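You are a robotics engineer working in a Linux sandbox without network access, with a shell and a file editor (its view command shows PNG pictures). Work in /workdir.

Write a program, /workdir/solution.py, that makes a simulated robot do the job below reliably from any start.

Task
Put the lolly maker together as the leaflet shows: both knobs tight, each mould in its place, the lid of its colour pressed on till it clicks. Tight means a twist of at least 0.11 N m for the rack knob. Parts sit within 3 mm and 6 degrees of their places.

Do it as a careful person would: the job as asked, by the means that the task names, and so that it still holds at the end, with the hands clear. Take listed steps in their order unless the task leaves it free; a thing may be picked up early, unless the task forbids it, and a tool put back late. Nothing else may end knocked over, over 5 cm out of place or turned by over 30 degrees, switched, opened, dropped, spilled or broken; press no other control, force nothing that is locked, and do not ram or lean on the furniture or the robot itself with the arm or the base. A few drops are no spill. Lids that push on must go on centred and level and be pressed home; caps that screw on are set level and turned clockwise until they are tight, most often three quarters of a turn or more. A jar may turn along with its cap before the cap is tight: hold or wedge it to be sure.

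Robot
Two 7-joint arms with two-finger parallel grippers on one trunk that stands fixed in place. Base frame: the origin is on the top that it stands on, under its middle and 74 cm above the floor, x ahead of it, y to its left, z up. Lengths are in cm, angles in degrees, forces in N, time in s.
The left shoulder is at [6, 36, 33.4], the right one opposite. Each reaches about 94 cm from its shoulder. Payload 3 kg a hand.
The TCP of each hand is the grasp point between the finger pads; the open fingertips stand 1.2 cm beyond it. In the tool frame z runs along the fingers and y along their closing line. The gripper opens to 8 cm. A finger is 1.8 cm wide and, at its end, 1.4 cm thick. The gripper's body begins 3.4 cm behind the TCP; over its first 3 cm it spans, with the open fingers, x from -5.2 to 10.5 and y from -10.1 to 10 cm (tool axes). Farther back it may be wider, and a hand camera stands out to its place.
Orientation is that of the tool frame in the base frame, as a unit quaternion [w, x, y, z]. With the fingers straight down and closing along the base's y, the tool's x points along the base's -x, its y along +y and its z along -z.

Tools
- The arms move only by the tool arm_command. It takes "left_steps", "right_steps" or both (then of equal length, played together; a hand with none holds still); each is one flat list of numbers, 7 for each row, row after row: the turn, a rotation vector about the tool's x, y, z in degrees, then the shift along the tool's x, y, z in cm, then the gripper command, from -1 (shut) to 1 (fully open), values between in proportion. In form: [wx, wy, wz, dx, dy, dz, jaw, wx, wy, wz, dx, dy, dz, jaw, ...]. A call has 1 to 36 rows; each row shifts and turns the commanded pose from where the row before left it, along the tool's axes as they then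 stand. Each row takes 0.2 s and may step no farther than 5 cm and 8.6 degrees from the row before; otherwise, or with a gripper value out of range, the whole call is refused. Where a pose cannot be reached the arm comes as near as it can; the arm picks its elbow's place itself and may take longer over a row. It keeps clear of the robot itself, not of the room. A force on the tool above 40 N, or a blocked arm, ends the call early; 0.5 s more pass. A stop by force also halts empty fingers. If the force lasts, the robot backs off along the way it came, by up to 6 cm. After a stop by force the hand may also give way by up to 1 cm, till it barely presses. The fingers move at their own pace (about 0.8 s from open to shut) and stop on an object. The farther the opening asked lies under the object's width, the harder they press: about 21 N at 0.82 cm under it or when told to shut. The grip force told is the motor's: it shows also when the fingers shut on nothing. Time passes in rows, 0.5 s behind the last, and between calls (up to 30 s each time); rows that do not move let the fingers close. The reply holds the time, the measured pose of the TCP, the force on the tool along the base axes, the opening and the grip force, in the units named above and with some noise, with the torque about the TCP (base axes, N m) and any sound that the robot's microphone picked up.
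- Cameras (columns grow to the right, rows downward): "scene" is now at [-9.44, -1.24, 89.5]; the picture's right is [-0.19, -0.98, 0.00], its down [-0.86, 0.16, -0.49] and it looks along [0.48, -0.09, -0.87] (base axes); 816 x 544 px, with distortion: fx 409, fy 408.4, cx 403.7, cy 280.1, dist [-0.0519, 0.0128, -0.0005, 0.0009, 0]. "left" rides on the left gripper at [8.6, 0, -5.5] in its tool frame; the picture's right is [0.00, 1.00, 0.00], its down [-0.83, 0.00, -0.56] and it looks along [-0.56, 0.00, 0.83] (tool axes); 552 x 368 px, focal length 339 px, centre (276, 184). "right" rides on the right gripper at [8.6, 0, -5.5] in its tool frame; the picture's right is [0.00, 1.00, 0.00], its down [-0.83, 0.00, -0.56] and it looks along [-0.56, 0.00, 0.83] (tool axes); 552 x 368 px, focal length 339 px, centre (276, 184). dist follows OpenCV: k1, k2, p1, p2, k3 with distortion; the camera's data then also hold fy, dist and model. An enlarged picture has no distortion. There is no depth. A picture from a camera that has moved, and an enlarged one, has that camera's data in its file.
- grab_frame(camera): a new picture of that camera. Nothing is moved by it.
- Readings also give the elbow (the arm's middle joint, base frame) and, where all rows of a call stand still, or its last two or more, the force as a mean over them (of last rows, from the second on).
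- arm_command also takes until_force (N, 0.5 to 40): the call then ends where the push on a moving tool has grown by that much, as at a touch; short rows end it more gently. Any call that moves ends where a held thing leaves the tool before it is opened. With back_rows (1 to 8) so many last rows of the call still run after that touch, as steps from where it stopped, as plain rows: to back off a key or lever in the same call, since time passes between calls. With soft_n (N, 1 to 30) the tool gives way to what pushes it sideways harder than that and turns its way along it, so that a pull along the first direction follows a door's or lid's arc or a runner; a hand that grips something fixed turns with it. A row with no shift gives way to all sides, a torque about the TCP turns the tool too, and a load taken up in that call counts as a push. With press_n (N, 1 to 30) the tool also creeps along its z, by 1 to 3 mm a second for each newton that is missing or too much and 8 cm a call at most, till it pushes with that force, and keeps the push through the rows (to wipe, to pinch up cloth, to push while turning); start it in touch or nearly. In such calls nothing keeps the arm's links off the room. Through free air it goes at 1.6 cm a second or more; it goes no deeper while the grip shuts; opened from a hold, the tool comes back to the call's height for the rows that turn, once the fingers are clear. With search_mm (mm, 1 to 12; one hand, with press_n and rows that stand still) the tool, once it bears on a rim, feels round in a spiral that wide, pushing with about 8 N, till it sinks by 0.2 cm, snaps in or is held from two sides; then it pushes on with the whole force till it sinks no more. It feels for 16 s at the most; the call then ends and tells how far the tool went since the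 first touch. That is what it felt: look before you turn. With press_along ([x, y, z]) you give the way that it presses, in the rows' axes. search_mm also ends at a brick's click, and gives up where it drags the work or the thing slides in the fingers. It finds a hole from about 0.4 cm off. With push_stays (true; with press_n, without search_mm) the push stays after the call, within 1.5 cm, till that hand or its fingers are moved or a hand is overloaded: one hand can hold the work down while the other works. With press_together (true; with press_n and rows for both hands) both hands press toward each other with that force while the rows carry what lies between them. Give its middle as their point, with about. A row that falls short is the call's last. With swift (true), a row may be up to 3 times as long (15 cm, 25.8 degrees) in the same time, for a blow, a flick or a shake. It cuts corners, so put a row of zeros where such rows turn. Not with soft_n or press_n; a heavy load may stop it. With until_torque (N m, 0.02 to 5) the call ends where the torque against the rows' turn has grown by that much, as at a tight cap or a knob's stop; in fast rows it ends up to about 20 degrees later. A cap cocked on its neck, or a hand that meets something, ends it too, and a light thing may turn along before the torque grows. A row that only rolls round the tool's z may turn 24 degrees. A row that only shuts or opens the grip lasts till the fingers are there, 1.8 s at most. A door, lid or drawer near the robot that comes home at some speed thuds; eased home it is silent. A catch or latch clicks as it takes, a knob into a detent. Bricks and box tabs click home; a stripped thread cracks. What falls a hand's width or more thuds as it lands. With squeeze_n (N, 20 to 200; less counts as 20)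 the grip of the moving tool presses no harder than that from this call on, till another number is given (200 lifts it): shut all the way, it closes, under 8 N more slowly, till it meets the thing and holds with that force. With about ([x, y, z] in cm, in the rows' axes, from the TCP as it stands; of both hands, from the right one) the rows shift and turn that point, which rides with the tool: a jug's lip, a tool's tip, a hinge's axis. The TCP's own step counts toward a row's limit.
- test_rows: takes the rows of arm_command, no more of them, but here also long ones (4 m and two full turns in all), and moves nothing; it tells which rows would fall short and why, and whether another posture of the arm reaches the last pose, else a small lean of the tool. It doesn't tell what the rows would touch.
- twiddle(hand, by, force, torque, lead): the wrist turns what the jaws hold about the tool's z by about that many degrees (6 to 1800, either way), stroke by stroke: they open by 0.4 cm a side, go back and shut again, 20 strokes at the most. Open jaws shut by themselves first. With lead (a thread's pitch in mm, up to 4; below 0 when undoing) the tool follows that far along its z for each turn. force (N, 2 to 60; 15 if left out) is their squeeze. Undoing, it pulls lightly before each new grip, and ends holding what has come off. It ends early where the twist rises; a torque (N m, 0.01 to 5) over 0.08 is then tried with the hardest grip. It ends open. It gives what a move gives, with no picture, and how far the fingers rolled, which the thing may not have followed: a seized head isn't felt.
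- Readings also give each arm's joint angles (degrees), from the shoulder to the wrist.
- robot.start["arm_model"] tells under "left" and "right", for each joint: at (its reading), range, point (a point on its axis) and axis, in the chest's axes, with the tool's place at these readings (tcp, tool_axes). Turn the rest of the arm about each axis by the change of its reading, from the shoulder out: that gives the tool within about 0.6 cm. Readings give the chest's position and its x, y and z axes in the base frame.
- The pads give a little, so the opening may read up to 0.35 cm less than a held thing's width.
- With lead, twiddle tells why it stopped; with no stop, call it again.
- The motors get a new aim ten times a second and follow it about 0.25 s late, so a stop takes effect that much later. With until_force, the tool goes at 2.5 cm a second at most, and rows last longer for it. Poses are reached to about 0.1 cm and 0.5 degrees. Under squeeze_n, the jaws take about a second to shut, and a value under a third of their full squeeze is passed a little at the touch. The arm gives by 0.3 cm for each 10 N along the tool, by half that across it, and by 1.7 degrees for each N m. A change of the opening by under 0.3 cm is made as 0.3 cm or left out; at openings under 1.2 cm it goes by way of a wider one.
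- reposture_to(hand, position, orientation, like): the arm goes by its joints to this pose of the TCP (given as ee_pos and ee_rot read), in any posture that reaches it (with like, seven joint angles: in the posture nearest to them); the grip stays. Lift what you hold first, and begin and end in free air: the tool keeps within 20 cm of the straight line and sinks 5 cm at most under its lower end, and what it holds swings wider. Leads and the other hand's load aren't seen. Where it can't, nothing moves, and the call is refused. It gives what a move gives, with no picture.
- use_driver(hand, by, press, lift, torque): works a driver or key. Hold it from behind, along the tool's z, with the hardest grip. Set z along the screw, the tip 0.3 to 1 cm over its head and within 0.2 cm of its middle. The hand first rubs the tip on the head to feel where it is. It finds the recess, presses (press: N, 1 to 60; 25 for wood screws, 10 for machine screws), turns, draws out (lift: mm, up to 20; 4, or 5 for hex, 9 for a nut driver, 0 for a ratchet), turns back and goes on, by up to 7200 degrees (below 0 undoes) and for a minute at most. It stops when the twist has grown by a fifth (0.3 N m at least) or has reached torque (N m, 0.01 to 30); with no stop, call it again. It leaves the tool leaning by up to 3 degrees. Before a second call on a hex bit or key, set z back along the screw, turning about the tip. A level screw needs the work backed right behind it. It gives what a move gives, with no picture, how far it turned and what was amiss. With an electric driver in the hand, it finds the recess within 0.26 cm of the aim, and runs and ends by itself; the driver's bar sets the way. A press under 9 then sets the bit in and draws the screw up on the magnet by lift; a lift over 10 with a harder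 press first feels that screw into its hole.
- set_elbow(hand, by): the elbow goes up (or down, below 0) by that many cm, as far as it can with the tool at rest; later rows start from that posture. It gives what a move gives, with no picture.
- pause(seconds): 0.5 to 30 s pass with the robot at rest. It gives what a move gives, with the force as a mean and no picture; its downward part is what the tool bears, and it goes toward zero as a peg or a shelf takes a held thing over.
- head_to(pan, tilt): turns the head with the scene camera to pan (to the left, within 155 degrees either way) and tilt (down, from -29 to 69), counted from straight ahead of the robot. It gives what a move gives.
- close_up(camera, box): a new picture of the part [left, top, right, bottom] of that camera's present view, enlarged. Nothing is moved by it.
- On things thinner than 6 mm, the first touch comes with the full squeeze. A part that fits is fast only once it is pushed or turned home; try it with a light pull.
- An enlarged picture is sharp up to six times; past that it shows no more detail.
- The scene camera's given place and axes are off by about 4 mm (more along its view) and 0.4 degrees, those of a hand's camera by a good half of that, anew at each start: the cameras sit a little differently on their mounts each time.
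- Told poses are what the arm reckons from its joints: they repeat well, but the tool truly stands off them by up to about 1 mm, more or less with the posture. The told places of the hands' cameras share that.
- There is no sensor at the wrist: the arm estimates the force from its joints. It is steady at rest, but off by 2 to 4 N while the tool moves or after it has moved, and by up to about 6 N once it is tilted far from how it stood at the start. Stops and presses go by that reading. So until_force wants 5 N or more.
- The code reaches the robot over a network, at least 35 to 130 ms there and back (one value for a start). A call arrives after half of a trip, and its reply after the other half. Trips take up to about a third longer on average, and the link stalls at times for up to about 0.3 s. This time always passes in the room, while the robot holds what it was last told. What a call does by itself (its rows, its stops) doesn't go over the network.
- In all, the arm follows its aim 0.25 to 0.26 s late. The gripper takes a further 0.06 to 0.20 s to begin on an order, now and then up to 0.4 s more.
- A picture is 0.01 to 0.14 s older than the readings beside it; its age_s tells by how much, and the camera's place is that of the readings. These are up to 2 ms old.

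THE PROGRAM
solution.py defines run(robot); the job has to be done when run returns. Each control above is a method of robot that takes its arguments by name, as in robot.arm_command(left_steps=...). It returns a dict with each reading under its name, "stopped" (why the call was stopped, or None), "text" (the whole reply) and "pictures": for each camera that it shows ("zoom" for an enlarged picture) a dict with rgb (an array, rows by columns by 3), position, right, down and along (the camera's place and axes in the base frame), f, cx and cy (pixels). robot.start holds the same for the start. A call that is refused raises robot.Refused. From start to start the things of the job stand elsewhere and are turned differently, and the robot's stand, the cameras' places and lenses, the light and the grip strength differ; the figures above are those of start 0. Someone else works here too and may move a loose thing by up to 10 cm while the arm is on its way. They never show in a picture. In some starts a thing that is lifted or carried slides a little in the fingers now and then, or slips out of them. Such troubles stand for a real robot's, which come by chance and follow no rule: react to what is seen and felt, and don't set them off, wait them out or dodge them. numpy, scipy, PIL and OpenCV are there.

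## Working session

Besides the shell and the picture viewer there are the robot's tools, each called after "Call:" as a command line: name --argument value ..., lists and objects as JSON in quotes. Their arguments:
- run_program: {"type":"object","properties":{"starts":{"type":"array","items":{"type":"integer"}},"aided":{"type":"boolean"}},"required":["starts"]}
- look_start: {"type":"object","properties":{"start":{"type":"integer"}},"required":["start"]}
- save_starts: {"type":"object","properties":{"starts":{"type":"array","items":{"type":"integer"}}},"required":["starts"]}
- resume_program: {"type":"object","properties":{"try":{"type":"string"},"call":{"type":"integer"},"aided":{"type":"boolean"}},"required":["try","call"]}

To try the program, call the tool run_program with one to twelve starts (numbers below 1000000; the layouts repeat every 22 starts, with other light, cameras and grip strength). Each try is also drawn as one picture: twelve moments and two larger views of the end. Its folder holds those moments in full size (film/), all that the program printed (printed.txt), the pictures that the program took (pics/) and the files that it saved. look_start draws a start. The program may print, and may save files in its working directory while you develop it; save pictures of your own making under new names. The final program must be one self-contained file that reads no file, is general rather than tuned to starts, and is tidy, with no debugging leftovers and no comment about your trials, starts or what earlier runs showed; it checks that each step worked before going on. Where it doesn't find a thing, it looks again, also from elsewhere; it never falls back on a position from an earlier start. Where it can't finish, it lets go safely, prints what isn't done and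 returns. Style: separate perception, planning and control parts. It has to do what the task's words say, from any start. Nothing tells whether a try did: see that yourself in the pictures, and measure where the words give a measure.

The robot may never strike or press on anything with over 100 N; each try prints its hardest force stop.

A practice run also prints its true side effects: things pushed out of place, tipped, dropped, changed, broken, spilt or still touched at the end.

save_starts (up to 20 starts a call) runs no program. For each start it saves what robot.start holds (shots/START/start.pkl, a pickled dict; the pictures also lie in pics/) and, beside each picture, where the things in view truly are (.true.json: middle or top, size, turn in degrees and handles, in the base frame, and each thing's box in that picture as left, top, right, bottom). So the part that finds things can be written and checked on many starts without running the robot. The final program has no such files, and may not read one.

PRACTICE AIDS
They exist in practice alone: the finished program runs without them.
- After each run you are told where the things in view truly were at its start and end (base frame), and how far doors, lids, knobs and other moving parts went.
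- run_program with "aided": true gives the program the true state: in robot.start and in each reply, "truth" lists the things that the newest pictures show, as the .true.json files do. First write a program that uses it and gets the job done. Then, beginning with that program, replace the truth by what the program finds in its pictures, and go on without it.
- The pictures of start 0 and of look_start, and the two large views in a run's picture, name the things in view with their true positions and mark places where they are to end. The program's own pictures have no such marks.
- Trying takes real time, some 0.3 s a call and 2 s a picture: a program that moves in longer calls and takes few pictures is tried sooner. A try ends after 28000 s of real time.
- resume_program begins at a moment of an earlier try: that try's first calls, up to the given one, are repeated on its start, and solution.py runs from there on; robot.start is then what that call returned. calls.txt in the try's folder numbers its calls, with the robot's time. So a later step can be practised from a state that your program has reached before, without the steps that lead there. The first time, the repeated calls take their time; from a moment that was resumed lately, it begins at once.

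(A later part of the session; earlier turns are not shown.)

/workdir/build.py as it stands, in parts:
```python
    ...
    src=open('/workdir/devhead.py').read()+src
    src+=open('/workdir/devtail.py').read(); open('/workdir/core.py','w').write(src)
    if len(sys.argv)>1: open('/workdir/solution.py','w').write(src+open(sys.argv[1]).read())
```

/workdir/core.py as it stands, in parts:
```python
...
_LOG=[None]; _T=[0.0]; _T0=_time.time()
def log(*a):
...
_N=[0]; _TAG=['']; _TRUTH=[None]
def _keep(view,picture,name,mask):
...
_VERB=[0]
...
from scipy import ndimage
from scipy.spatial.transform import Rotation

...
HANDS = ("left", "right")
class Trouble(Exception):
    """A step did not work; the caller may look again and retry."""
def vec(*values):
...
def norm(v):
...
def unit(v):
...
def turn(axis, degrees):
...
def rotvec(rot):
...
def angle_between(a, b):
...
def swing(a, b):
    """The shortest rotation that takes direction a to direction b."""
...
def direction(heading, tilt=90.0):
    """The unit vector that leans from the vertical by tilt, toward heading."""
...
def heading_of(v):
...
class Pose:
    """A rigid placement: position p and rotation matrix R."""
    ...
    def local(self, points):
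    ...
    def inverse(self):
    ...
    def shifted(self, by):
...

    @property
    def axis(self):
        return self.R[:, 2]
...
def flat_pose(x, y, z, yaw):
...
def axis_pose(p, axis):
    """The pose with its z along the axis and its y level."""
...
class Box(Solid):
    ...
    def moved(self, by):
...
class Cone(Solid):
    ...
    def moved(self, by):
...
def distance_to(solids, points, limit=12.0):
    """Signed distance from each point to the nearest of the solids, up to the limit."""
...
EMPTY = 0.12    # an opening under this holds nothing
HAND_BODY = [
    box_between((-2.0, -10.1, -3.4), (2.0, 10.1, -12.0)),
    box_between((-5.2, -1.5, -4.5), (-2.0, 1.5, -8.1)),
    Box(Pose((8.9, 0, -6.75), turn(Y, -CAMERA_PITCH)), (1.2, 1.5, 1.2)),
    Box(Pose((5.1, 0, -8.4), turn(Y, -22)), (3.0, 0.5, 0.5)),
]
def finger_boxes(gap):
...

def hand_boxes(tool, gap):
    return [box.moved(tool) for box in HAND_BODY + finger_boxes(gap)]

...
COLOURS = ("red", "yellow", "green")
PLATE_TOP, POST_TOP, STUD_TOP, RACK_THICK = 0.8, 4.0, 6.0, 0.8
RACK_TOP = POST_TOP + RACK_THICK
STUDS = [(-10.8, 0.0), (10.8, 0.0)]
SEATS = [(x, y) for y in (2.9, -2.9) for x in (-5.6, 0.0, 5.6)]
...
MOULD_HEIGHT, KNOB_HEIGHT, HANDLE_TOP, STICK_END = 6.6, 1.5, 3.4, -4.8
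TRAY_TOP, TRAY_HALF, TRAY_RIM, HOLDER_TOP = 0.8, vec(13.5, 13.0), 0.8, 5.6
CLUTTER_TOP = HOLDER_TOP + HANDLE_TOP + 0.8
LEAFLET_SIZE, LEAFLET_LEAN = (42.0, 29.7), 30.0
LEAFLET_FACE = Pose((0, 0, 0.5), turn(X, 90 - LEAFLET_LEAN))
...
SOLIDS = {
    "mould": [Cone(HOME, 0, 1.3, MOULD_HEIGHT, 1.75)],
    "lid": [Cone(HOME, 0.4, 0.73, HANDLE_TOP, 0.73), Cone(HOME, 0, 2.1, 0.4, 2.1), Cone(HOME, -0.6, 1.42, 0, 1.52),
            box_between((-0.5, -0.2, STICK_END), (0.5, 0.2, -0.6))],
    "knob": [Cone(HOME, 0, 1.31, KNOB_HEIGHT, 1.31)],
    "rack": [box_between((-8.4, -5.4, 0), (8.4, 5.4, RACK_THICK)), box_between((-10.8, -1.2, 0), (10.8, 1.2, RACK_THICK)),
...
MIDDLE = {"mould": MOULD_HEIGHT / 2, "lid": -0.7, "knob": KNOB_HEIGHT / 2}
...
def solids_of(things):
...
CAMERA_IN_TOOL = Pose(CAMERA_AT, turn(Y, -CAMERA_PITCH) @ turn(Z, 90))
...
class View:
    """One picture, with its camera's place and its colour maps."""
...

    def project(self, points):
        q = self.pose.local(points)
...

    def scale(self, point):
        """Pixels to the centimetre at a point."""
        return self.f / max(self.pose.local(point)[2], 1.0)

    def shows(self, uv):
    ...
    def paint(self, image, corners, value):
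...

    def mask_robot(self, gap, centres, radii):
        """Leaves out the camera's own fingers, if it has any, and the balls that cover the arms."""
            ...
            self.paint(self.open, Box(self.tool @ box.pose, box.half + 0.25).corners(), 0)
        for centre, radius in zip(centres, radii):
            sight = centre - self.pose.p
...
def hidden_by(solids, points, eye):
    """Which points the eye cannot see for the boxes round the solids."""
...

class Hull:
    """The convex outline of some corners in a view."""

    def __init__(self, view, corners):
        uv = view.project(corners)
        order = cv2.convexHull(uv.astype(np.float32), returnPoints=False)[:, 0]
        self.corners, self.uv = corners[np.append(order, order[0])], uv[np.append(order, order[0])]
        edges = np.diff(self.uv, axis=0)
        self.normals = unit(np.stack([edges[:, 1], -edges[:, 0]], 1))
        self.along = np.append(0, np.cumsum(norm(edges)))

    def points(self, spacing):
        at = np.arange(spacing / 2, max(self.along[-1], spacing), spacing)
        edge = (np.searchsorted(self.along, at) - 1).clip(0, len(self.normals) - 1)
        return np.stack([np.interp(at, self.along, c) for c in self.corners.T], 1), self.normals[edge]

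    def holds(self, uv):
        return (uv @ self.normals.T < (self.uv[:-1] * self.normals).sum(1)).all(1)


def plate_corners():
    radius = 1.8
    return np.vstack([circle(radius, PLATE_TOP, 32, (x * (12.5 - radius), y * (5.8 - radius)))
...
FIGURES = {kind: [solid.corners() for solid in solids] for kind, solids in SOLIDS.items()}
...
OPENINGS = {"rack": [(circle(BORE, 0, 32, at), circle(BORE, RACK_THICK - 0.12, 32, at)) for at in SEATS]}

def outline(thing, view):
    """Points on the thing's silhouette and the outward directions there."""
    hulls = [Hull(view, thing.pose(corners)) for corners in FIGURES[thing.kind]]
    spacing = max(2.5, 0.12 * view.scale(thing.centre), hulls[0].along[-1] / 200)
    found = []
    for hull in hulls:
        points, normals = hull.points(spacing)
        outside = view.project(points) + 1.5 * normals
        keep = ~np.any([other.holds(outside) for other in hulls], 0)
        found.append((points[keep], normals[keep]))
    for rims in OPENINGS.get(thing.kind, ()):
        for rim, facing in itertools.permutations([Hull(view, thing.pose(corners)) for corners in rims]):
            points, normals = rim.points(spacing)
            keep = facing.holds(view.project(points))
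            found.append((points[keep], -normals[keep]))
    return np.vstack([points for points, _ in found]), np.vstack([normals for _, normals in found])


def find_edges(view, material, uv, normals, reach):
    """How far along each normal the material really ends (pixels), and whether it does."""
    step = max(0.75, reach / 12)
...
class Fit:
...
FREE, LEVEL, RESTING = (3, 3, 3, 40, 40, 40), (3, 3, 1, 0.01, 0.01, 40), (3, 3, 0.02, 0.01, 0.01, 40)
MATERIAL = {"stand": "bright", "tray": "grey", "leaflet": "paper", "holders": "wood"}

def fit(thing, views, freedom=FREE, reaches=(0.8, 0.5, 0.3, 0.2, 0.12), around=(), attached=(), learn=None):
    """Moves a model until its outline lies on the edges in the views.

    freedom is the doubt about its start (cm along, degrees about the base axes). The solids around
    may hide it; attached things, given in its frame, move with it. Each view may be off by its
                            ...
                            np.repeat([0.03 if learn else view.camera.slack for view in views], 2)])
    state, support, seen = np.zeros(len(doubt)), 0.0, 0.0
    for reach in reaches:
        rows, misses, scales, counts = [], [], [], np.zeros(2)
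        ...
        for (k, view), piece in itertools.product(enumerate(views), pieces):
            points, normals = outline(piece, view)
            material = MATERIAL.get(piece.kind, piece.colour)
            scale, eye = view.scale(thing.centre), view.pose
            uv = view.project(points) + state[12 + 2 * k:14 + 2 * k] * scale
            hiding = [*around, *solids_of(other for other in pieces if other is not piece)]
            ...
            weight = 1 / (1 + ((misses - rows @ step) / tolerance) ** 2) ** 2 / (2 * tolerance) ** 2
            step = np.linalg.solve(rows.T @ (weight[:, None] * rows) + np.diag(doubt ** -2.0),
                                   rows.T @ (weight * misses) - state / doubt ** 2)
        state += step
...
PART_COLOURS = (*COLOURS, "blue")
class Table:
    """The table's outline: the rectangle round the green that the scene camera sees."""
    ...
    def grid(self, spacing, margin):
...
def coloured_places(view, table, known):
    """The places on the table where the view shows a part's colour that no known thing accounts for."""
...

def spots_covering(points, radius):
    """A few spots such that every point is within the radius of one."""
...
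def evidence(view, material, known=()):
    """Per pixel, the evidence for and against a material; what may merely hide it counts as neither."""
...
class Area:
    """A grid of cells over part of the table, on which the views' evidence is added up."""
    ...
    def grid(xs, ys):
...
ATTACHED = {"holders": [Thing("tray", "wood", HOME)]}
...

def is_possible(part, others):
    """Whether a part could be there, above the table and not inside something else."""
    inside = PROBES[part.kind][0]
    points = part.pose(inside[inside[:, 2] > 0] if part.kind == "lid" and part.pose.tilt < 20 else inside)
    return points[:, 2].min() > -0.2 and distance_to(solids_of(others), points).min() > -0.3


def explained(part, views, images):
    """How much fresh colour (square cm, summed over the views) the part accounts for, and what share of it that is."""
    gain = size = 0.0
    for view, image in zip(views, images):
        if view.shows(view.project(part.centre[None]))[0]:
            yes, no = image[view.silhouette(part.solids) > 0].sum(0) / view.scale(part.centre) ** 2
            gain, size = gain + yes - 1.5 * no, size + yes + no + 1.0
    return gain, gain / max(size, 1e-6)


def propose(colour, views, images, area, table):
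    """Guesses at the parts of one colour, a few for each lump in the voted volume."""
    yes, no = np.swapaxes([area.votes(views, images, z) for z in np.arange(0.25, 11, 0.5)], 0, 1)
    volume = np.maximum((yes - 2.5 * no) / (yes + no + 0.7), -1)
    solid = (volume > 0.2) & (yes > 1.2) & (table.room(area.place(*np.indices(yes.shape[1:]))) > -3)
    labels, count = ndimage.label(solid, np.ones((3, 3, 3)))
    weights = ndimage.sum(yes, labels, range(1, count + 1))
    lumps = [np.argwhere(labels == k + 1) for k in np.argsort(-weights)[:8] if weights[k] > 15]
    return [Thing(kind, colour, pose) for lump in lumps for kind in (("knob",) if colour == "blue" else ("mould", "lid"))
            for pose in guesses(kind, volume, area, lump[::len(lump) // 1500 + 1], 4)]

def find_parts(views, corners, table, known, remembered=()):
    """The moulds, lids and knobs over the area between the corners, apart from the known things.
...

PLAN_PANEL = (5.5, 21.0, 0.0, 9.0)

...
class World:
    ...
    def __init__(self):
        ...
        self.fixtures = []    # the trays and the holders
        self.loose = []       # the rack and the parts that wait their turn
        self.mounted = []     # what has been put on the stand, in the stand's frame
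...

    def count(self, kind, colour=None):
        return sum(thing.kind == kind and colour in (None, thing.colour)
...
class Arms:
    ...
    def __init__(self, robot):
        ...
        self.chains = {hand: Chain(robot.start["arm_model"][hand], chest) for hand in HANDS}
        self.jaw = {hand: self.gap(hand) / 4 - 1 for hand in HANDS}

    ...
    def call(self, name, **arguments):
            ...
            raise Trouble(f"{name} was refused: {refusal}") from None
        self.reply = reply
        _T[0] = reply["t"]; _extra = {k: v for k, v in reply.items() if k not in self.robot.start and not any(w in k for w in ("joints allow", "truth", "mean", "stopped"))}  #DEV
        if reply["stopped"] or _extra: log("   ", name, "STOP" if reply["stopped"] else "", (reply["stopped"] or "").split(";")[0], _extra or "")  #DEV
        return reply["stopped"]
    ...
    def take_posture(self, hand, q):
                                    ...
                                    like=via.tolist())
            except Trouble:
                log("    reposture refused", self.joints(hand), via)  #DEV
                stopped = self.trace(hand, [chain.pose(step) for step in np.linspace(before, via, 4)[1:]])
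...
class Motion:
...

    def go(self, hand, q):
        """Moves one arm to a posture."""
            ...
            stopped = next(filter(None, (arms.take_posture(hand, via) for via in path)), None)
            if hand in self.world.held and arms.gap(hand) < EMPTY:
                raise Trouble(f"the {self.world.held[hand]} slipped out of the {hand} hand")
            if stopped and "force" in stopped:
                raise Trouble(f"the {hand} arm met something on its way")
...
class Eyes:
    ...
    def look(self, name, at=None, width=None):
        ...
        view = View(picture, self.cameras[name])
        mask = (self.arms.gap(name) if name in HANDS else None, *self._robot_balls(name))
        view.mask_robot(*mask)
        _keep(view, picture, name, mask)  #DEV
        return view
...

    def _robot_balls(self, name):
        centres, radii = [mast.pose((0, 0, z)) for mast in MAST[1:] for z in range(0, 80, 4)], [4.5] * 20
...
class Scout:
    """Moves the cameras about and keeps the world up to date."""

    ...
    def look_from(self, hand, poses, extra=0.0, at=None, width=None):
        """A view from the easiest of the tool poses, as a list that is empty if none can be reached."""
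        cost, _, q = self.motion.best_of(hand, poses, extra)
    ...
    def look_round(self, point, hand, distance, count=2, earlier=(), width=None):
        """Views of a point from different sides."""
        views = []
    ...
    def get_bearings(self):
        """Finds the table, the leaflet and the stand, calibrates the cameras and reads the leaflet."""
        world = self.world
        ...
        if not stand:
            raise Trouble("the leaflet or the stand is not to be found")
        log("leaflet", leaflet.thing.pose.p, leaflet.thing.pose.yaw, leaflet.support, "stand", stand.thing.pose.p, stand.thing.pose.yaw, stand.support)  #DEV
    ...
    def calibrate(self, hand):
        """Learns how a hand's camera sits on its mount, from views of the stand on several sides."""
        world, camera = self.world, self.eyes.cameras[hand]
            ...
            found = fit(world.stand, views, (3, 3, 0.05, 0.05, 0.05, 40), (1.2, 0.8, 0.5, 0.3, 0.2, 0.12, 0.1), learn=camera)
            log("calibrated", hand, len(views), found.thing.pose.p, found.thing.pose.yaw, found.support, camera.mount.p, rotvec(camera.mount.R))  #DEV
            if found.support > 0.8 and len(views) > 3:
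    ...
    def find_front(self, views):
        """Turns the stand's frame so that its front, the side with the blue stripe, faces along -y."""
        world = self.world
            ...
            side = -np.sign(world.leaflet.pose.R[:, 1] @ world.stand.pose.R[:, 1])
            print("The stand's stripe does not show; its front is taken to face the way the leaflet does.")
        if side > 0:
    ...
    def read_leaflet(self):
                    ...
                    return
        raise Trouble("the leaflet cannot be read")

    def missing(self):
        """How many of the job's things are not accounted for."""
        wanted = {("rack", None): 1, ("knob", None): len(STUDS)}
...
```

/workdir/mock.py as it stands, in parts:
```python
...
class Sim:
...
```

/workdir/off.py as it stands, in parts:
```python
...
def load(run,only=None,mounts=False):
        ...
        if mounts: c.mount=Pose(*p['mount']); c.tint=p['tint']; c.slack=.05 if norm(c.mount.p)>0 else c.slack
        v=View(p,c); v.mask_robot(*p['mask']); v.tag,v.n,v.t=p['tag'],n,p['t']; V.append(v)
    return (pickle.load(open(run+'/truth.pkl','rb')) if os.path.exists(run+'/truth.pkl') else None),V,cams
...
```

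```bash
cd /workdir && python - <<'E'
p='src/10_views.py'; s=open(p).read()
a=s.index('class Hull:'); b=s.index('def plate_corners')
s=s[:a]+'''class Hull:
    """The convex outline of some corners as an eye sees it."""

    def __init__(self, eye, corners):
        rays = unit(corners - eye)
        flat = rays @ axis_pose(eye, rays.mean(0)).R
        order = cv2.convexHull((flat[:, :2] / np.maximum(flat[:, 2:], 0.02)).astype(np.float32), returnPoints=False)[:, 0]
        ring = np.append(order, order[0])
        self.eye, self.corners = eye, corners[ring]
        self.normals = unit(np.cross(rays[ring[1:]], rays[ring[:-1]]))
        self.along = np.append(0, np.cumsum(norm(np.diff(self.corners, axis=0))))

    def points(self, spacing):
        at = np.arange(spacing / 2, max(self.along[-1], spacing), spacing)
        edge = (np.searchsorted(self.along, at) - 1).clip(0, len(self.normals) - 1)
        return np.stack([np.interp(at, self.along, c) for c in self.corners.T], 1), self.normals[edge]

    def holds(self, points):
        return ((points - self.eye) @ self.normals.T < 0).all(1)


'''+s[b:]
a=s.index('def outline('); b=s.index('def find_edges')
s=s[:a]+'''def outline(thing, view):
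    """Points on the thing's silhouette, and the outward directions there in the picture."""
    eye, pixel = view.pose, 1 / view.scale(thing.centre)
    hulls = [Hull(eye.p, thing.pose(corners)) for corners in FIGURES[thing.kind]]
    spacing = max(2.5 * pixel, 0.12, hulls[0].along[-1] / 200)
    found = []
    for hull in hulls:
        points, normals = hull.points(spacing)
        keep = ~np.any([other.holds(points + 1.5 * pixel * normals) for other in hulls], 0)
        found.append((points[keep], normals[keep]))
    for rims in OPENINGS.get(thing.kind, ()):
        for rim, facing in itertools.permutations([Hull(eye.p, thing.pose(corners)) for corners in rims]):
            points, normals = rim.points(spacing)
            keep = facing.holds(points)
            found.append((points[keep], -normals[keep]))
    points, normals = map(np.vstack, zip(*found))
    return points, unit(normals @ eye.R[:, :2])


'''+s[b:]
a=s.index('    def mask_robot('); b=s.index('        for centre, radius in zip(centres, radii):')
s=s[:a]+'''    def mask_robot(self, boxes, centres, radii):
        """Leaves out the boxes that cover the grippers and the balls that cover the arms."""
        for box in boxes:
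            corners = Box(box.pose, box.half + max(0.18, 4 / self.scale(box.pose.p))).corners()
            if self.pose.local(corners)[:, 2].min() > 1:
                self.paint(self.open, corners, 0)
'''+s[b:]
a=s.index('    @property\n    def tool(self)'); b=s.index('    def project(')
s=s[:a]+s[b:]
s=s.replace("around=(), attached=(), learn=None):","around=(), attached=(), learn=None,\n        axes=np.eye(3)):")
s=s.replace("freedom is the doubt about its start (cm along, degrees about the base axes).","freedom is the doubt about its start (cm along, degrees about the axes).")
s=s.replace('''    state, support, seen = np.zeros(len(doubt)), 0.0, 0.0
''','''    frame = block_diag(axes, axes, np.eye(len(doubt) - 6))
    prior, state, support, seen = frame @ np.diag(doubt ** -2.0) @ frame.T, np.zeros(len(doubt)), 0.0, 0.0
''').replace('''            step = np.linalg.solve(rows.T @ (weight[:, None] * rows) + np.diag(doubt ** -2.0),
                                   rows.T @ (weight * misses) - state / doubt ** 2)''','''            step = np.linalg.solve(rows.T @ (weight[:, None] * rows) + prior, rows.T @ (weight * misses) - prior @ state)''')
s=s.replace('''            points, normals = outline(piece, view)
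            material = MATERIAL.get(piece.kind, piece.colour)
            scale, eye = view.scale(thing.centre), view.pose
''','''            points, normals = outline(piece, view)
            material = MATERIAL.get(piece.kind, piece.colour)
            scale, eye = view.scale(thing.centre, 8.0), view.pose
''').replace('''    def scale(self, point):
        """Pixels to the centimetre at a point."""
        return self.f / max(self.pose.local(point)[2], 1.0)''','''    def scale(self, point):
        """Roughly, pixels to the centimetre at a point."""
        sight = self.pose.local(point)
        return self.f / max(sight[2], 0.7 * norm(sight))''').replace("view.scale(thing.centre, 8.0)","view.scale(thing.centre)")
open(p,'w').write(s)
p='src/00_base.py'; s=open(p).read(); s=s.replace("from scipy.spatial","from scipy.linalg import block_diag\nfrom scipy.spatial")
s=s.replace('''def hand_boxes(tool, gap):
    return [box.moved(tool) for box in HAND_BODY + finger_boxes(gap)]''','''def hand_boxes(tool, gap, body=True):
    return [box.moved(tool) for box in finger_boxes(gap) + HAND_BODY * body]''')
open(p,'w').write(s)

p='src/35_eyes.py'; s=open(p).read()
s=s.replace("mask = (self.arms.gap(name) if name in HANDS else None, *self._robot_balls(name))","mask = self._robot_outline(name)")
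s=s.replace("view.mask_robot(*mask)\n        _keep(view, picture, name, mask)  #DEV","view.mask_robot(*mask)\n        _keep(view, picture, name, ([(b.pose.p, b.pose.R, b.half) for b in mask[0]], *mask[1:]))  #DEV")
a=s.index('    def _robot_balls(')
s=s[:a]+'''    def _robot_outline(self, name):
        """The boxes and balls that cover what a camera may see of the robot."""
        arms, boxes = self.arms, []
        centres, radii = [MAST[1].pose((0, 0, z)) for z in range(0, 80, 4)], [4.5] * 20
        for hand, chain in arms.chains.items():
            shown = chain.link < (4 if hand == name else 7)
            boxes += hand_boxes(arms.pose(hand), arms.gap(hand), body=hand != name)
            centres += list(chain.balls(arms.joints(hand))[0, shown])
            radii += list(chain.radii[shown])
        return boxes, centres, radii
'''
open(p,'w').write(s)
s=open('off.py').read()
s=s.replace("v=View(p,c); v.mask_robot(*p['mask']);","v=View(p,c); m=p['mask']; v.mask_robot([Box(Pose(a,b),h) for a,b,h in m[0]] if isinstance(m[0],list) else [] if m[0] is None else hand_boxes(v.told@CAMERA_IN_TOOL.inverse(),m[0],False),*m[1:]);")
open('off.py','w').write(s)

p='src/12_search.py'; s=open(p).read()
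a=s.index('def is_possible('); b=s.index('def explained(')
s=s[:a]+'''def is_possible(part, others):
    """Whether a part could be there: above the table, and inside nothing but a hole made for it."""
    inside = PROBES[part.kind][0]
    lowest = {"lid": 0.0, "mould": 5.0}.get(part.kind, -9) if part.pose.tilt < 25 else -9
    return (part.pose(inside)[:, 2].min() > -0.2
            and distance_to(solids_of(others), part.pose(inside[inside[:, 2] > lowest])).min() > -0.3)


def refine(part, views, around, freedom=FREE):
    """Fits a part; it is taken to stand upright, on the table or a tray, if that fits about as well."""
    found = fit(part, views, freedom, around=around)
    part = found.thing
    if part.kind == "knob" and part.pose.tilt > 90:
        part = part.at(axis_pose(part.pose((0, 0, KNOB_HEIGHT)), -part.pose.axis))
    if part.pose.tilt < (90 if part.kind == "knob" else 10):
        foot = part.centre - MIDDLE.get(part.kind, 0) * Z
        floor = min((0.0, TRAY_TOP), key=lambda level: abs(level - foot[2]))
        rests = abs(floor - foot[2]) < 0.5
        upright = part.at(flat_pose(*foot[:2], floor if rests else foot[2], part.pose.yaw))
        upright = fit(upright, views, RESTING if rests else LEVEL, (0.5, 0.3, 0.2, 0.12), around)
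        if upright.support > found.support - 0.06:
            found, part = upright, upright.thing
    return Fit(replace(part, views=tuple(views)), found.support, found.seen)


'''+s[b:]
s=s.replace('''def propose(''','''def is_gone(thing, views):
    """Whether the views show clearly that a thing is not where it was."""
    return explained(thing, views, [evidence(view, thing.colour) for view in views])[1] < -0.25


def propose(''')
a=s.index('def find_parts('); b=s.index('PLAN_PANEL =')
s=s[:a]+'''def find_parts(views, table, known, remembered=()):
    """The moulds, lids and knobs on the table, apart from the known things.

    Remembered parts that the views show well compete with fresh guesses; the others stay unless they are gone.
    """
    area = Area(table.corners, 0.5)
    remembered = [part for part in remembered if not is_gone(part, views)]
    found = [part for part in remembered if sum(view.scale(part.centre) > 9 for view in views_of(part.centre, views)) < 2]
    for colour in PART_COLOURS:
        own = [part for part in remembered if part.colour == colour and part not in found]
        tried, fits = [], []

        def fresh_evidence():
            same = [thing for thing in (*known, *found) if thing.colour == colour or thing.kind == "leaflet"]
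            return [evidence(view, colour, same) for view in views]

        images = fresh_evidence()
        for _ in range(3):
            before = len(found)
            for guess in own + propose(colour, views, images, area, table):
                if not any(guess.kind == old.kind and norm(guess.centre - old.centre) < 0.6
                           and angle_between(guess.pose.axis, old.pose.axis) < 10 for old in tried):
                    tried.append(guess)
                    fits.append(refine(guess, views_of(guess.centre, views, 5), solids_of([*known, *found])))
            while True:
                rated = [(*explained(f.thing, views, images), f) for f in fits
                         if f.support > 0.3 and is_possible(f.thing, [*known, *found])]
                rated = [(gain * (0.5 + f.support), f) for gain, share, f in rated if gain > 6 and share > 0.4]
                fits = [f for _, f in rated]
                if not rated:
                    break
                found.append(max(rated, key=lambda entry: entry[0])[1].thing)
                if _VERB[0]: _g, _f = max(rated, key=lambda entry: entry[0]); log("  part", _f.thing, _f.thing.centre, "tilt", _f.thing.pose.tilt, "gain", _g, "share", explained(_f.thing, views, images)[1], "sup", _f.support, len(tried))  #DEV
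                images = fresh_evidence()
            if len(found) == before:
                break
        for part in own:
            if is_possible(part, found):
                found.append(part)
    return found


'''+s[b:]
open(p,'w').write(s)

p='src/30_control.py'; s=open(p).read()
s=s.replace('''        self.jaw = {hand''','''        self.clicks = 0
        self.jaw = {hand''').replace('''        self.reply = reply
''','''        self.reply = reply
        self.clicks += any(sound in str(reply.get("heard")) for sound in ("snap", "click"))
''').replace('''            except Trouble:
                log("    reposture refused", self.joints(hand), via)  #DEV''','''            except Trouble:
                log("    reposture refused", self.joints(hand), via, str(__import__("sys").exc_info()[1])[-110:])  #DEV''')
open(p,'w').write(s)

p='src/32_motion.py'; s=open(p).read()
s=s.replace('''            if hand in self.world.held and arms.gap(hand) < EMPTY:
                raise Trouble(f"the {self.world.held[hand]} slipped out of the {hand} hand")
''','''            self.check_grip(hand)
''').replace('''    def go(self''','''    def check_grip(self, hand):
        if hand in self.world.held and self.arms.gap(hand) < EMPTY:
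            raise Trouble(f"the {self.world.held.pop(hand)} slipped out of the {hand} hand")

    def go(self''')
open(p,'w').write(s)

p='src/15_world.py'; s=open(p).read()
s=s.replace('''    def count(''','''    def in_hand(self, hand, tool):
        return self.held[hand].at(tool @ self.held[hand].pose)

    def seated(self, kind, seat):
        return next((thing for thing in self.mounted if thing.kind == kind and norm(thing.pose.p - seat.p) < 2), None)

    def count(''')
open(p,'w').write(s)
E
cat > src/40_scout.py <<'E'


# ======================================================================
# The job: looking round
# ======================================================================

class Scout:
    """Moves the cameras about and keeps the world up to date."""

    def __init__(self, eyes, motion):
        self.eyes, self.motion, self.arms, self.world = eyes, motion, motion.arms, motion.world
        self.plan = None

    def look_from(self, hand, poses, costs, at=None, width=None):
        """A view from the easiest of the tool poses, as a list that is empty if none can be reached."""
        self.motion.park(other_hand(hand))
        for _, q in self.motion.choices(hand, poses, costs)[:8:3]:
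            try:
                self.motion.go(hand, q)
            except Trouble as trouble:
                print(f"Looking from elsewhere: {trouble}.")
                continue
            self.arms.rest(hand)
            return [self.eyes.look(hand, at, width)]
        return []

    def handiest(self, point, distance):
        def cost(hand):
            choices = self.motion.choices(hand, *viewpoints(point, distance, [], solids_of(self.world.standing)))
            return (choices[0][0] if choices else 99) + 200 * (hand in self.world.held)
        return min(HANDS, key=cost)

    def look_round(self, point, distance, count, earlier=(), hand=None):
        """Views of a point from different sides."""
        hand, views = hand or self.handiest(point, distance), []
        for _ in range(count):
            views += self.look_from(hand, *viewpoints(point, distance, [*earlier, *views], solids_of(self.world.standing)))
        return views

    def look_over(self, spots, distance, count, earlier=()):
        spots = [spot + 2.5 * Z for spot in spots]
        order = sorted(((self.handiest(spot, distance), spot) for spot in spots), key=lambda entry: (entry[0], entry[1][1]))
        return [view for hand, spot in order
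                for view in self.look_round(spot, distance, count, views_of(spot, earlier), hand)]

    def overview(self):
        for hand in HANDS:
            self.motion.park(hand)
        return self.eyes.look("scene")

    def get_bearings(self):
        """Finds the table, the leaflet and the stand, calibrates the cameras and reads the leaflet."""
        world = self.world
        _TAG[0] = "wide"  #DEV
        views = [self.overview()]
        world.table = Table(views[0])
        guess = find_large("leaflet", views, world.table)
        if guess:
            views += self.look_round((guess.thing.pose @ LEAFLET_FACE)((0, LEAFLET_SIZE[1] / 2, 0)), 50, 2)
        for spacing in (None, 30):
            if spacing:
                views += self.look_over(world.table.grid(spacing, 8), 52, 1)
            leaflet = find_large("leaflet", views, world.table)
            stand = leaflet and find_large("stand", views, world.table, [leaflet.thing])
            if stand and stand.good and leaflet.support > 0.35:
                break
        if not stand:
            raise Trouble("the leaflet or the stand is not to be found")
        log("leaflet", leaflet.thing.pose.p, leaflet.thing.pose.yaw, leaflet.support, "stand", stand.thing.pose.p, stand.thing.pose.yaw, stand.support)  #DEV
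        world.leaflet, world.stand, world.ceiling = leaflet.thing, stand.thing, CLUTTER_TOP
        _TAG[0] = "cal"  #DEV
        views = self.calibrate("left") + self.calibrate("right")
        _TAG[0] = "leaflet"  #DEV
        self.find_front(views)
        self.read_leaflet()

    def calibrate(self, hand):
        """Learns how a hand's camera sits on its mount, from views of the stand on several sides."""
        world, camera = self.world, self.eyes.cameras[hand]
        for _ in range(3):
            middle, yaw = world.stand.pose.p, world.stand.pose.yaw
            views = []
            for heading, elevation, distance, aside in ((45, 56, 28, 9), (45, 56, 28, -9), (110, 50, 28, 0),
                                                        (200, 80, 36, 0), (290, 54, 27, 0)):
                poses = [viewing(middle + aside * direction(yaw + 135), yaw + heading + more, elevation, distance + farther)
                         for more in (0, -20, 20) for farther in (0, 4, 8)]
                views += self.look_from(hand, poses, np.arange(len(poses)) * 0.7, middle, 36)
            found = fit(world.stand, views, (3, 3, 0.05, 0.05, 0.05, 40), (1.2, 0.8, 0.5, 0.3, 0.2, 0.12, 0.1), learn=camera)
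            log("calibrated", hand, len(views), found.thing.pose.p, found.thing.pose.yaw, found.support, camera.mount.p, rotvec(camera.mount.R))  #DEV
            if found.support > 0.8 and len(views) > 3:
                self.put_stand(found.thing.pose)
                camera.slack = 0.07
                return views
            camera.mount = Pose()
            self.find_stand([self.overview()])
        return views

    def put_stand(self, pose):
        """Notes where the stand is; its front is taken to face much as before."""
        before = self.world.stand.pose.yaw
        self.world.stand = self.world.stand.at(flat_pose(*pose.p[:2], 0, before + (pose.yaw - before + 90) % 180 - 90))

    def check_stand(self, views):
        """Corrects the stand's place from views that show it; False if it is not about where it was."""
        world = self.world
        held = [world.in_hand(hand, self.arms.pose(hand)) for hand in world.held]
        found = fit(world.stand, views, (0.6, 0.6, 0.02, 0.01, 0.01, 3), around=solids_of(world.loose + held),
                    attached=world.mounted)
        log("  stand", found.thing.pose.p - world.stand.pose.p, found.thing.pose.yaw - world.stand.pose.yaw, "sup", found.support, found.seen)  #DEV
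        if found.support > 0.55:
            self.put_stand(found.thing.pose)
        return found.support > 0.55

    def find_stand(self, views):
        """Finds the stand, wherever it has got to."""
        world, has_rack = self.world, any(thing.kind == "rack" for thing in self.world.mounted)
        if not self.check_stand(views_of(world.stand.centre, views)):
            found = find_large("rack" if has_rack else "stand", views, world.table, [world.leaflet], (POST_TOP * has_rack,))
            if found:
                self.put_stand(found.thing.pose)

    def find_front(self, views):
        """Turns the stand's frame so that its front, the side with the blue stripe, faces along -y."""
        world = self.world
        side = stripe_side(world.stand, views)
        for hand, heading in itertools.product(HANDS, (90, 270)):
            if side:
                break
            middle, yaw = world.stand.pose.p, world.stand.pose.yaw
            views += self.look_from(hand, [viewing(middle, yaw + heading, 38, d) for d in (28, 34, 40)], (0, 1, 2), middle, 28)
            side = stripe_side(world.stand, views)
        if not side:
            side = -np.sign(world.leaflet.pose.R[:, 1] @ world.stand.pose.R[:, 1])
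            print("The stand's stripe does not show; its front is taken to face the way the leaflet does.")
        if side > 0:
            world.stand = world.stand.at(world.stand.pose @ flat_pose(0, 0, 0, 180))

    def read_leaflet(self):
        world = self.world
        left, right, bottom, top = PLAN_PANEL
        for hand, distance in itertools.product(HANDS[::-1], (36, 46)):
            panel = (world.leaflet.pose @ LEAFLET_FACE)(((left + right) / 2, (bottom + top) / 2, 0))
            ways = [(aside, elevation) for aside in (0, -25, 25) for elevation in (45, 55, 65)]
            poses = [viewing(panel, world.leaflet.pose.yaw + 90 + aside, elevation, distance) for aside, elevation in ways]
            for view in self.look_from(hand, poses, np.arange(len(ways)) * 0.2):
                found = fit(world.leaflet, [view], (1, 1, 0.02, 0.01, 0.01, 2), (1.2, 0.8, 0.5, 0.3))
                self.plan = read_plan(self.eyes.look(hand, panel, 24), found.thing)
                log("plan", self.plan, found.support, found.thing.pose.p, found.thing.pose.yaw)  #DEV
                if self.plan:
                    return
        raise Trouble("the leaflet cannot be read")

    def missing(self):
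        """How many of the job's things are not accounted for."""
        wanted = {("rack", None): 1, ("knob", None): len(STUDS)}
        wanted.update({(kind, colour): self.plan.count(colour) for kind in ("mould", "lid") for colour in COLOURS})
        return sum(max(number - self.world.count(*key), 0) for key, number in wanted.items())

    def survey(self, doubtful=()):
        """Looks at the doubtful places and wherever something new shows, then on for as long as something is missing."""
        world = self.world
        _TAG[0] = "survey"  #DEV
        views = [view for point in doubtful for view in self.look_round(point, 24, 2)]
        wide = self.overview()
        places = coloured_places(wide, world.table, world.others())
        extent = np.vstack([places, world.stand.centre, *(thing.centre for thing in world.loose)])
        scene = self.eyes.look("scene", (extent.min(0) + extent.max(0)) / 2, 1.1 * norm(np.ptp(extent, axis=0)) + 20)
        views = [scene] + views + self.look_over(spots_covering(places, 12), 32, 2, views)
        self.take_stock(views)
        for sweep in (False, True, False):
            if self.missing():
                places = np.vstack([coloured_places(view, world.table, world.others()) for view in views])
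                spots = spots_covering(unseen_places(views, world.table, world.standing), 13) if sweep else spots_covering(places, 9)[:5]
                log("missing", self.missing(), "sweep", sweep, np.array(spots))  #DEV
                views += self.look_over(spots, 38 if sweep else 26, 1 if sweep else 2, views)
                self.take_stock(views)

    def take_stock(self, views):
        """Renews the world from views of the table; the first view is the scene camera's."""
        world, scene = self.world, self.eyes.cameras["scene"]
        self.find_stand(views)
        if scene.slack > 0.3:
            fit(world.stand, views[:1], (0.03,) * 6, learn=scene)
            scene.slack = 0.25
        self.find_fixtures(views)
        racks = [thing for thing in world.loose if thing.kind == "rack"]
        remembered, world.loose = [thing for thing in world.loose if thing not in racks], []
        if not world.count("rack"):
            found = find_large("rack", views, world.table, [world.leaflet], (0.0, 1.8, POST_TOP))
            world.loose = [refine(found.thing, views_of(found.thing.centre, views), (), (1, 1, 1, 5, 5, 5)).thing] if found else racks
        world.loose += find_parts(views, world.table, world.others(), remembered)
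        for t in world.fixtures + world.loose: log("  stock", t, t.centre, "tilt", t.pose.tilt, "head", heading_of(t.pose.axis) if t.pose.tilt > 10 else t.pose.yaw)  #DEV

    def find_fixtures(self, views):
        """Finds the lids' holders on their tray, and the other tray; those that the views show badly stay as they were."""
        world, fixtures = self.world, []
        for k, kind in enumerate(("holders", "tray")):
            found = find_large(kind, views, world.table, [world.leaflet, *fixtures])
            before = world.fixtures[2 * k:2 * k + 1]
            if found and not (before and (not found.good or norm(found.thing.centre - before[0].centre) < 0.7)):
                before = [found.thing]
            fixtures += [piece for thing in before for piece in (thing, *(other.at(thing.pose) for other in ATTACHED.get(kind, ())))]
        world.fixtures = fixtures

    def confirm(self, thing, hand, strict):
        """Looks at a loose thing from the hand that is about to take it, and returns it as it is now known."""
        world = self.world
        _TAG[0] = "confirm"  #DEV
        view = self.eyes.look(hand, thing.centre, 34 if thing.kind == "rack" else 18)
        around = solids_of(world.others(thing))
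        alone = fit(thing, [view], (0.5, 0.5, 0.5, 5, 5, 5), around=around)
        shift = norm(np.cross(alone.thing.centre - thing.centre, unit(thing.centre - view.pose.p)))
        log("  confirm", thing, thing.centre, "shift", shift, "sup", alone.support, alone.seen, "share", explained(thing, [view], [evidence(view, thing.colour)])[1])  #DEV
        if is_gone(alone.thing, [view]) or (strict and alone.seen > 0.25 and (shift > 0.6 or alone.support < 0.45)):
            raise Trouble(f"the {thing} is not where it was")
        found = refine(thing, [view, *thing.views[:3]], around, (0.5, 0.5, 0.5, 8, 8, 8))
        log("     joint", found.thing.centre, "tilt", found.thing.pose.tilt, "sup", found.support)  #DEV
        if found.support < 0.3:
            return thing
        world.loose[world.loose.index(thing)] = found.thing
        return found.thing

    def check_held(self, hand, views):
        """Corrects how the thing lies in the hand: between the pads it can slide and swing, but not go sideways."""
        world, tool = self.world, self.arms.pose(hand)
        thing, around = world.in_hand(hand, tool), solids_of(world.others())
        freedom = (0.15, 0.02, 0.3, 0.3, 1, 0.3) if thing.kind == "knob" else (0.5, 0.04, 0.5, 0.7, 10, 0.7)
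        fits = []
        for slide, swung in ((0, 0), (0.6, 0), (0, 18), (0, -18), (0.4, 40), (0.4, -40)):
            start = tool.shifted(-slide * Z) @ Pose(R=turn(Y, swung)) @ world.held[hand].pose
            fits.append(fit(thing.at(start), views, freedom, (0.6, 0.4, 0.25, 0.15, 0.1), around, axes=tool.R))
            if fits[-1].support > 0.75 or fits[0].seen < 0.08:
                break
        found = max(fits, key=lambda f: f.support - 0.15 * (f is not fits[0]))
        log("  held", tool.local(found.thing.centre) - tool.local(thing.centre), rotvec(tool.R.T @ found.thing.pose.R @ thing.pose.R.T @ tool.R), "sup", found.support, found.seen, len(fits), "gap", self.arms.gap(hand))  #DEV
        if found.support > 0.4:
            world.held[hand] = thing.at(tool.inverse() @ found.thing.pose)

    def check_seated(self, thing, hand):
        """Looks at a thing of the stand from a hand above it, and returns how far from its place it is (cm, degrees)."""
        world = self.world
        _TAG[0] = "seated"  #DEV
        view = self.eyes.look(hand)
        self.check_stand([view])
        expected = world.on_stand(thing)
        around = solids_of(world.loose + [world.stand] + [world.on_stand(other) for other in world.mounted if other is not thing])
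        freedom = (0.3, 0.3, 1, 3, 3, 3) if thing.kind == "rack" else (0.04, 0.04, 1, 1, 1, 1)
        found = fit(expected, [view], freedom, around=around)
        log("  seated", thing, found.thing.centre - expected.centre, "tilt", found.thing.pose.tilt, "sup", found.support, found.seen)  #DEV
        if is_gone(found.thing, [view]) or (found.seen > 0.2 and found.support < 0.3):
            return np.inf, np.inf
        return norm(found.thing.centre - expected.centre), found.thing.pose.tilt
E
python - <<'E'
p='/workdir/src/12_search.py'; s=open(p).read()
s=s.replace('''def spots_covering(''','''def unseen_places(views, table, standing):
    """The free places on the table of which none of the views gives a near look."""
    places = table.grid(5, 1) + Z
    places = places[(distance_to(solids_of(standing), places + Z) > 0.5) & (places[:, 0] > 0)]
    for view in views:
        if len(places):
            near = np.array([view.scale(place) > 7 for place in places]) & view.shows(view.project(places))
            places = places[~near | hidden_by(solids_of(standing), places, view.pose.p)]
    return places * (1, 1, 0)


def spots_covering(''')
open(p,'w').write(s)
E
cat > src/45_handler.py <<'E'


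# ======================================================================
# The job: handling the things
# ======================================================================

# For each kind: how far over its seat it first meets anything, and how far over its seat it may end.
ENTRY = {"rack": STUD_TOP - POST_TOP, "knob": STUD_TOP - RACK_TOP, "mould": RACK_TOP - PLATE_TOP, "lid": 0.7}
SLACK = {"rack": 0.4, "knob": 0.85, "mould": 0.2, "lid": 0.45}
TIGHT = 0.22    # N m


class Handler:
    """Picks things up, passes them on, puts them in their places, screws and presses."""

    def __init__(self, scout, planner):
        self.scout, self.planner = scout, planner
        self.eyes, self.motion, self.arms, self.world = scout.eyes, scout.motion, scout.arms, scout.world
        self.exits = {}    # for each hand that is down among the things, the shift that takes it out again
        self.grips = {}

    def hover(self, reach):
        """Travels to where the straight way to a pose begins, and comes to rest there."""
        self.motion.go(reach.hand, reach.q)
        if reach.hand in self.world.held:
            self.arms.rest(reach.hand)
        else:
            self.arms.set_gap(reach.hand, reach.gap)

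    def advance(self, hand, goal, way, step=0.5, force=7.0):
        """Goes straight in to the goal, ready to stop at a touch; returns how far it stopped short."""
        arms = self.arms
        self.exits.setdefault(hand, (way, arms.pose(hand).p @ way))
        stopped = arms.move(hand, goal, step, until_force=force)
        self.motion.check_grip(hand)
        if not stopped:
            arms.settle(hand, goal, 0.08, 0.5)
        log("  advance", hand, "short", goal.p - arms.pose(hand).p, "force", arms.force(hand))  #DEV
        return norm(goal.p - arms.pose(hand).p)

    def enter(self, hand, goal, way):
        """Brings an empty hand to the goal."""
        self.exits[hand] = way, self.arms.pose(hand).p @ way
        self.arms.move(hand, goal.shifted(way * min(5.0, (self.arms.pose(hand).p - goal.p) @ way)), 1.5)
        if self.advance(hand, goal, way) > 0.4:
            raise Trouble(f"the {hand} hand is stopped on its way in")

    def withdraw(self, hand):
        if hand in self.exits:
            way, level = self.exits.pop(hand)
            pose = self.arms.pose(hand)
            rise = max(level - pose.p @ way, 0.1)
            rows = self.arms.rows_to(hand, pose.shifted(min(rise, 2.0) * way), 0.5)
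            rows += self.arms.rows_to(hand, pose.shifted(rise * way), 1.3, pose.shifted(min(rise, 2.0) * way))
            self.arms.play(hand, rows)
            self.motion.check_grip(hand)

    def let_go(self, hand, gap):
        self.world.held.pop(hand, None)
        self.arms.set_gap(hand, gap)
        self.withdraw(hand)

    def close_on(self, hand, width, name):
        self.arms.set_gap(hand, 0)
        log("  closed", hand, "gap", self.arms.gap(hand), "for", width, "force", self.arms.force(hand))  #DEV
        if not max(width - 0.55, EMPTY) < self.arms.gap(hand) < width + 0.7:
            self.let_go(hand, width + 1.5)
            raise Trouble(f"the {hand} hand has missed the {name}")

    def take(self, thing, reach):
        """Closes on a thing where the reach has it, and notes it as held."""
        hand, grip = reach.hand, reach.grip
        self.enter(hand, reach.tool, reach.way)
        self.close_on(hand, grip.width, thing)
        self.grips[hand] = grip
        self.world.held[hand] = replace(thing, pose=grip.tool.inverse(), views=())

    def pick(self, thing, reach, seat, shunned):
        """Lifts a loose thing and returns the hand that holds it."""
        for tries_left in (2, 1, 0):
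            log("pick", thing, thing.centre, "tilt", thing.pose.tilt, reach.hand, reach.grip.use, reach.grip.lean, reach.grip.width, reach.gap, "cost", reach.cost, reach.q)  #DEV
            self.motion.park(other_hand(reach.hand))
            self.hover(reach)
            site, before = thing.pose.local(reach.tool.p), thing
            thing = self.scout.confirm(before, reach.hand, len(shunned) < 2)
            site = thing.pose(site if thing.kind == "rack" else site * Z) - before.pose(site if thing.kind == "rack" else site * Z)
            turned = norm(rotvec(before.pose.R.T @ thing.pose.R)) if thing.kind == "rack" else angle_between(thing.pose.axis, before.pose.axis)
            if not tries_left or (norm(site) < 0.35 and turned < (1.5 if thing.kind == "rack" else 4)):
                break
            reach = self.planner.pick(thing, seat, shunned)
            if not reach:
                raise Trouble(f"there is no grip on the {thing}")
        self.take(thing, replace(reach, tool=reach.tool.shifted(site)))
        self.world.loose.remove(thing)
        self.withdraw(reach.hand)
        _TAG[0] = "held"  #DEV
        self.scout.check_held(reach.hand, [self.eyes.look(reach.hand)])
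        return reach.hand

    def pass_over(self, giver):
        """Passes a thing to the other hand; False if there is no way to."""
        world, arms, taker = self.world, self.arms, other_hand(giver)
        q = self.planner.meeting(giver)
        if q is None:
            return False
        self.motion.park(taker)
        self.motion.go(giver, q)
        arms.rest(giver)
        _TAG[0] = "pass"  #DEV
        self.scout.check_held(giver, [self.eyes.look(giver)])
        for tries_left in (1, 0):
            reach = self.planner.take_over(giver, arms.joints(giver))
            if not reach:
                return False
            log("pass", arms.pose(giver).p, arms.joints(giver), reach.tool.p, reach.q, reach.cost)  #DEV
            self.hover(reach)
            self.motion.check_grip(giver)
            before = world.in_hand(giver, arms.pose(giver))
            self.scout.check_held(giver, [self.eyes.look(giver), self.eyes.look(taker, before.centre, 18)])
            thing = world.in_hand(giver, arms.pose(giver))
            if not tries_left or angle_between(thing.pose.axis, before.pose.axis) < 6:
                break
        rot = swing(reach.tool.axis, -thing.pose.axis) @ reach.tool.R
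        self.take(thing, replace(reach, tool=Pose(thing.pose(reach.grip.tool.p), rot), way=thing.pose.axis))
        tool = arms.pose(giver)
        self.exits[giver] = -tool.axis, 7 - tool.p @ tool.axis
        self.let_go(giver, arms.gap(giver) + 2.4)
        self.withdraw(taker)
        return True

    def set_down(self, hand):
        """Puts a held thing on a free part of the table and returns the place."""
        arms = self.arms
        reach = self.planner.set_down(hand, self.world.held[hand], self.grips[hand].width)
        if not reach:
            raise Trouble(f"there is no room to put the {self.world.held[hand]} down")
        log("set down", hand, reach.tool.p)  #DEV
        self.motion.park(other_hand(hand))
        self.hover(reach)
        self.advance(hand, reach.tool, Z, force=5.0)
        place = self.world.in_hand(hand, arms.pose(hand)).centre
        self.let_go(hand, reach.gap)
        return place

    def aim(self, hand, seat):
        """Looks, and returns the tool pose that puts the held thing in its seat, turned as it is now."""
        world = self.world
        _TAG[0] = "aim"  #DEV
        view = self.eyes.look(hand)
        self.motion.check_grip(hand)
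        self.scout.check_held(hand, [view])
        if not self.scout.check_stand([view]):
            raise Trouble("the stand is not where it was")
        thing, target = world.in_hand(hand, self.arms.pose(hand)), world.stand.pose @ seat
        if thing.kind == "rack":
            target = target @ flat_pose(0, 0, 0, 180 * (thing.pose.R[:, 0] @ target.R[:, 0] < 0))
        else:
            target = Pose(target.p, swing(thing.pose.axis, Z) @ thing.pose.R)
        return target @ world.held[hand].pose.inverse()

    def place(self, hand, seat):
        """Puts the held thing in its seat and lets go; False if it cannot go there with this grip."""
        world, arms = self.world, self.arms
        for _ in range(3):
            reach = self.planner.place(hand, world.held[hand], seat, self.grips[hand].width)
            if not reach:
                return False
            log("place", hand, reach.tool.p, "tilt", 180 - reach.tool.tilt, reach.gap, "cost", reach.cost, reach.q)  #DEV
            self.motion.park(other_hand(hand))
            self.hover(reach)
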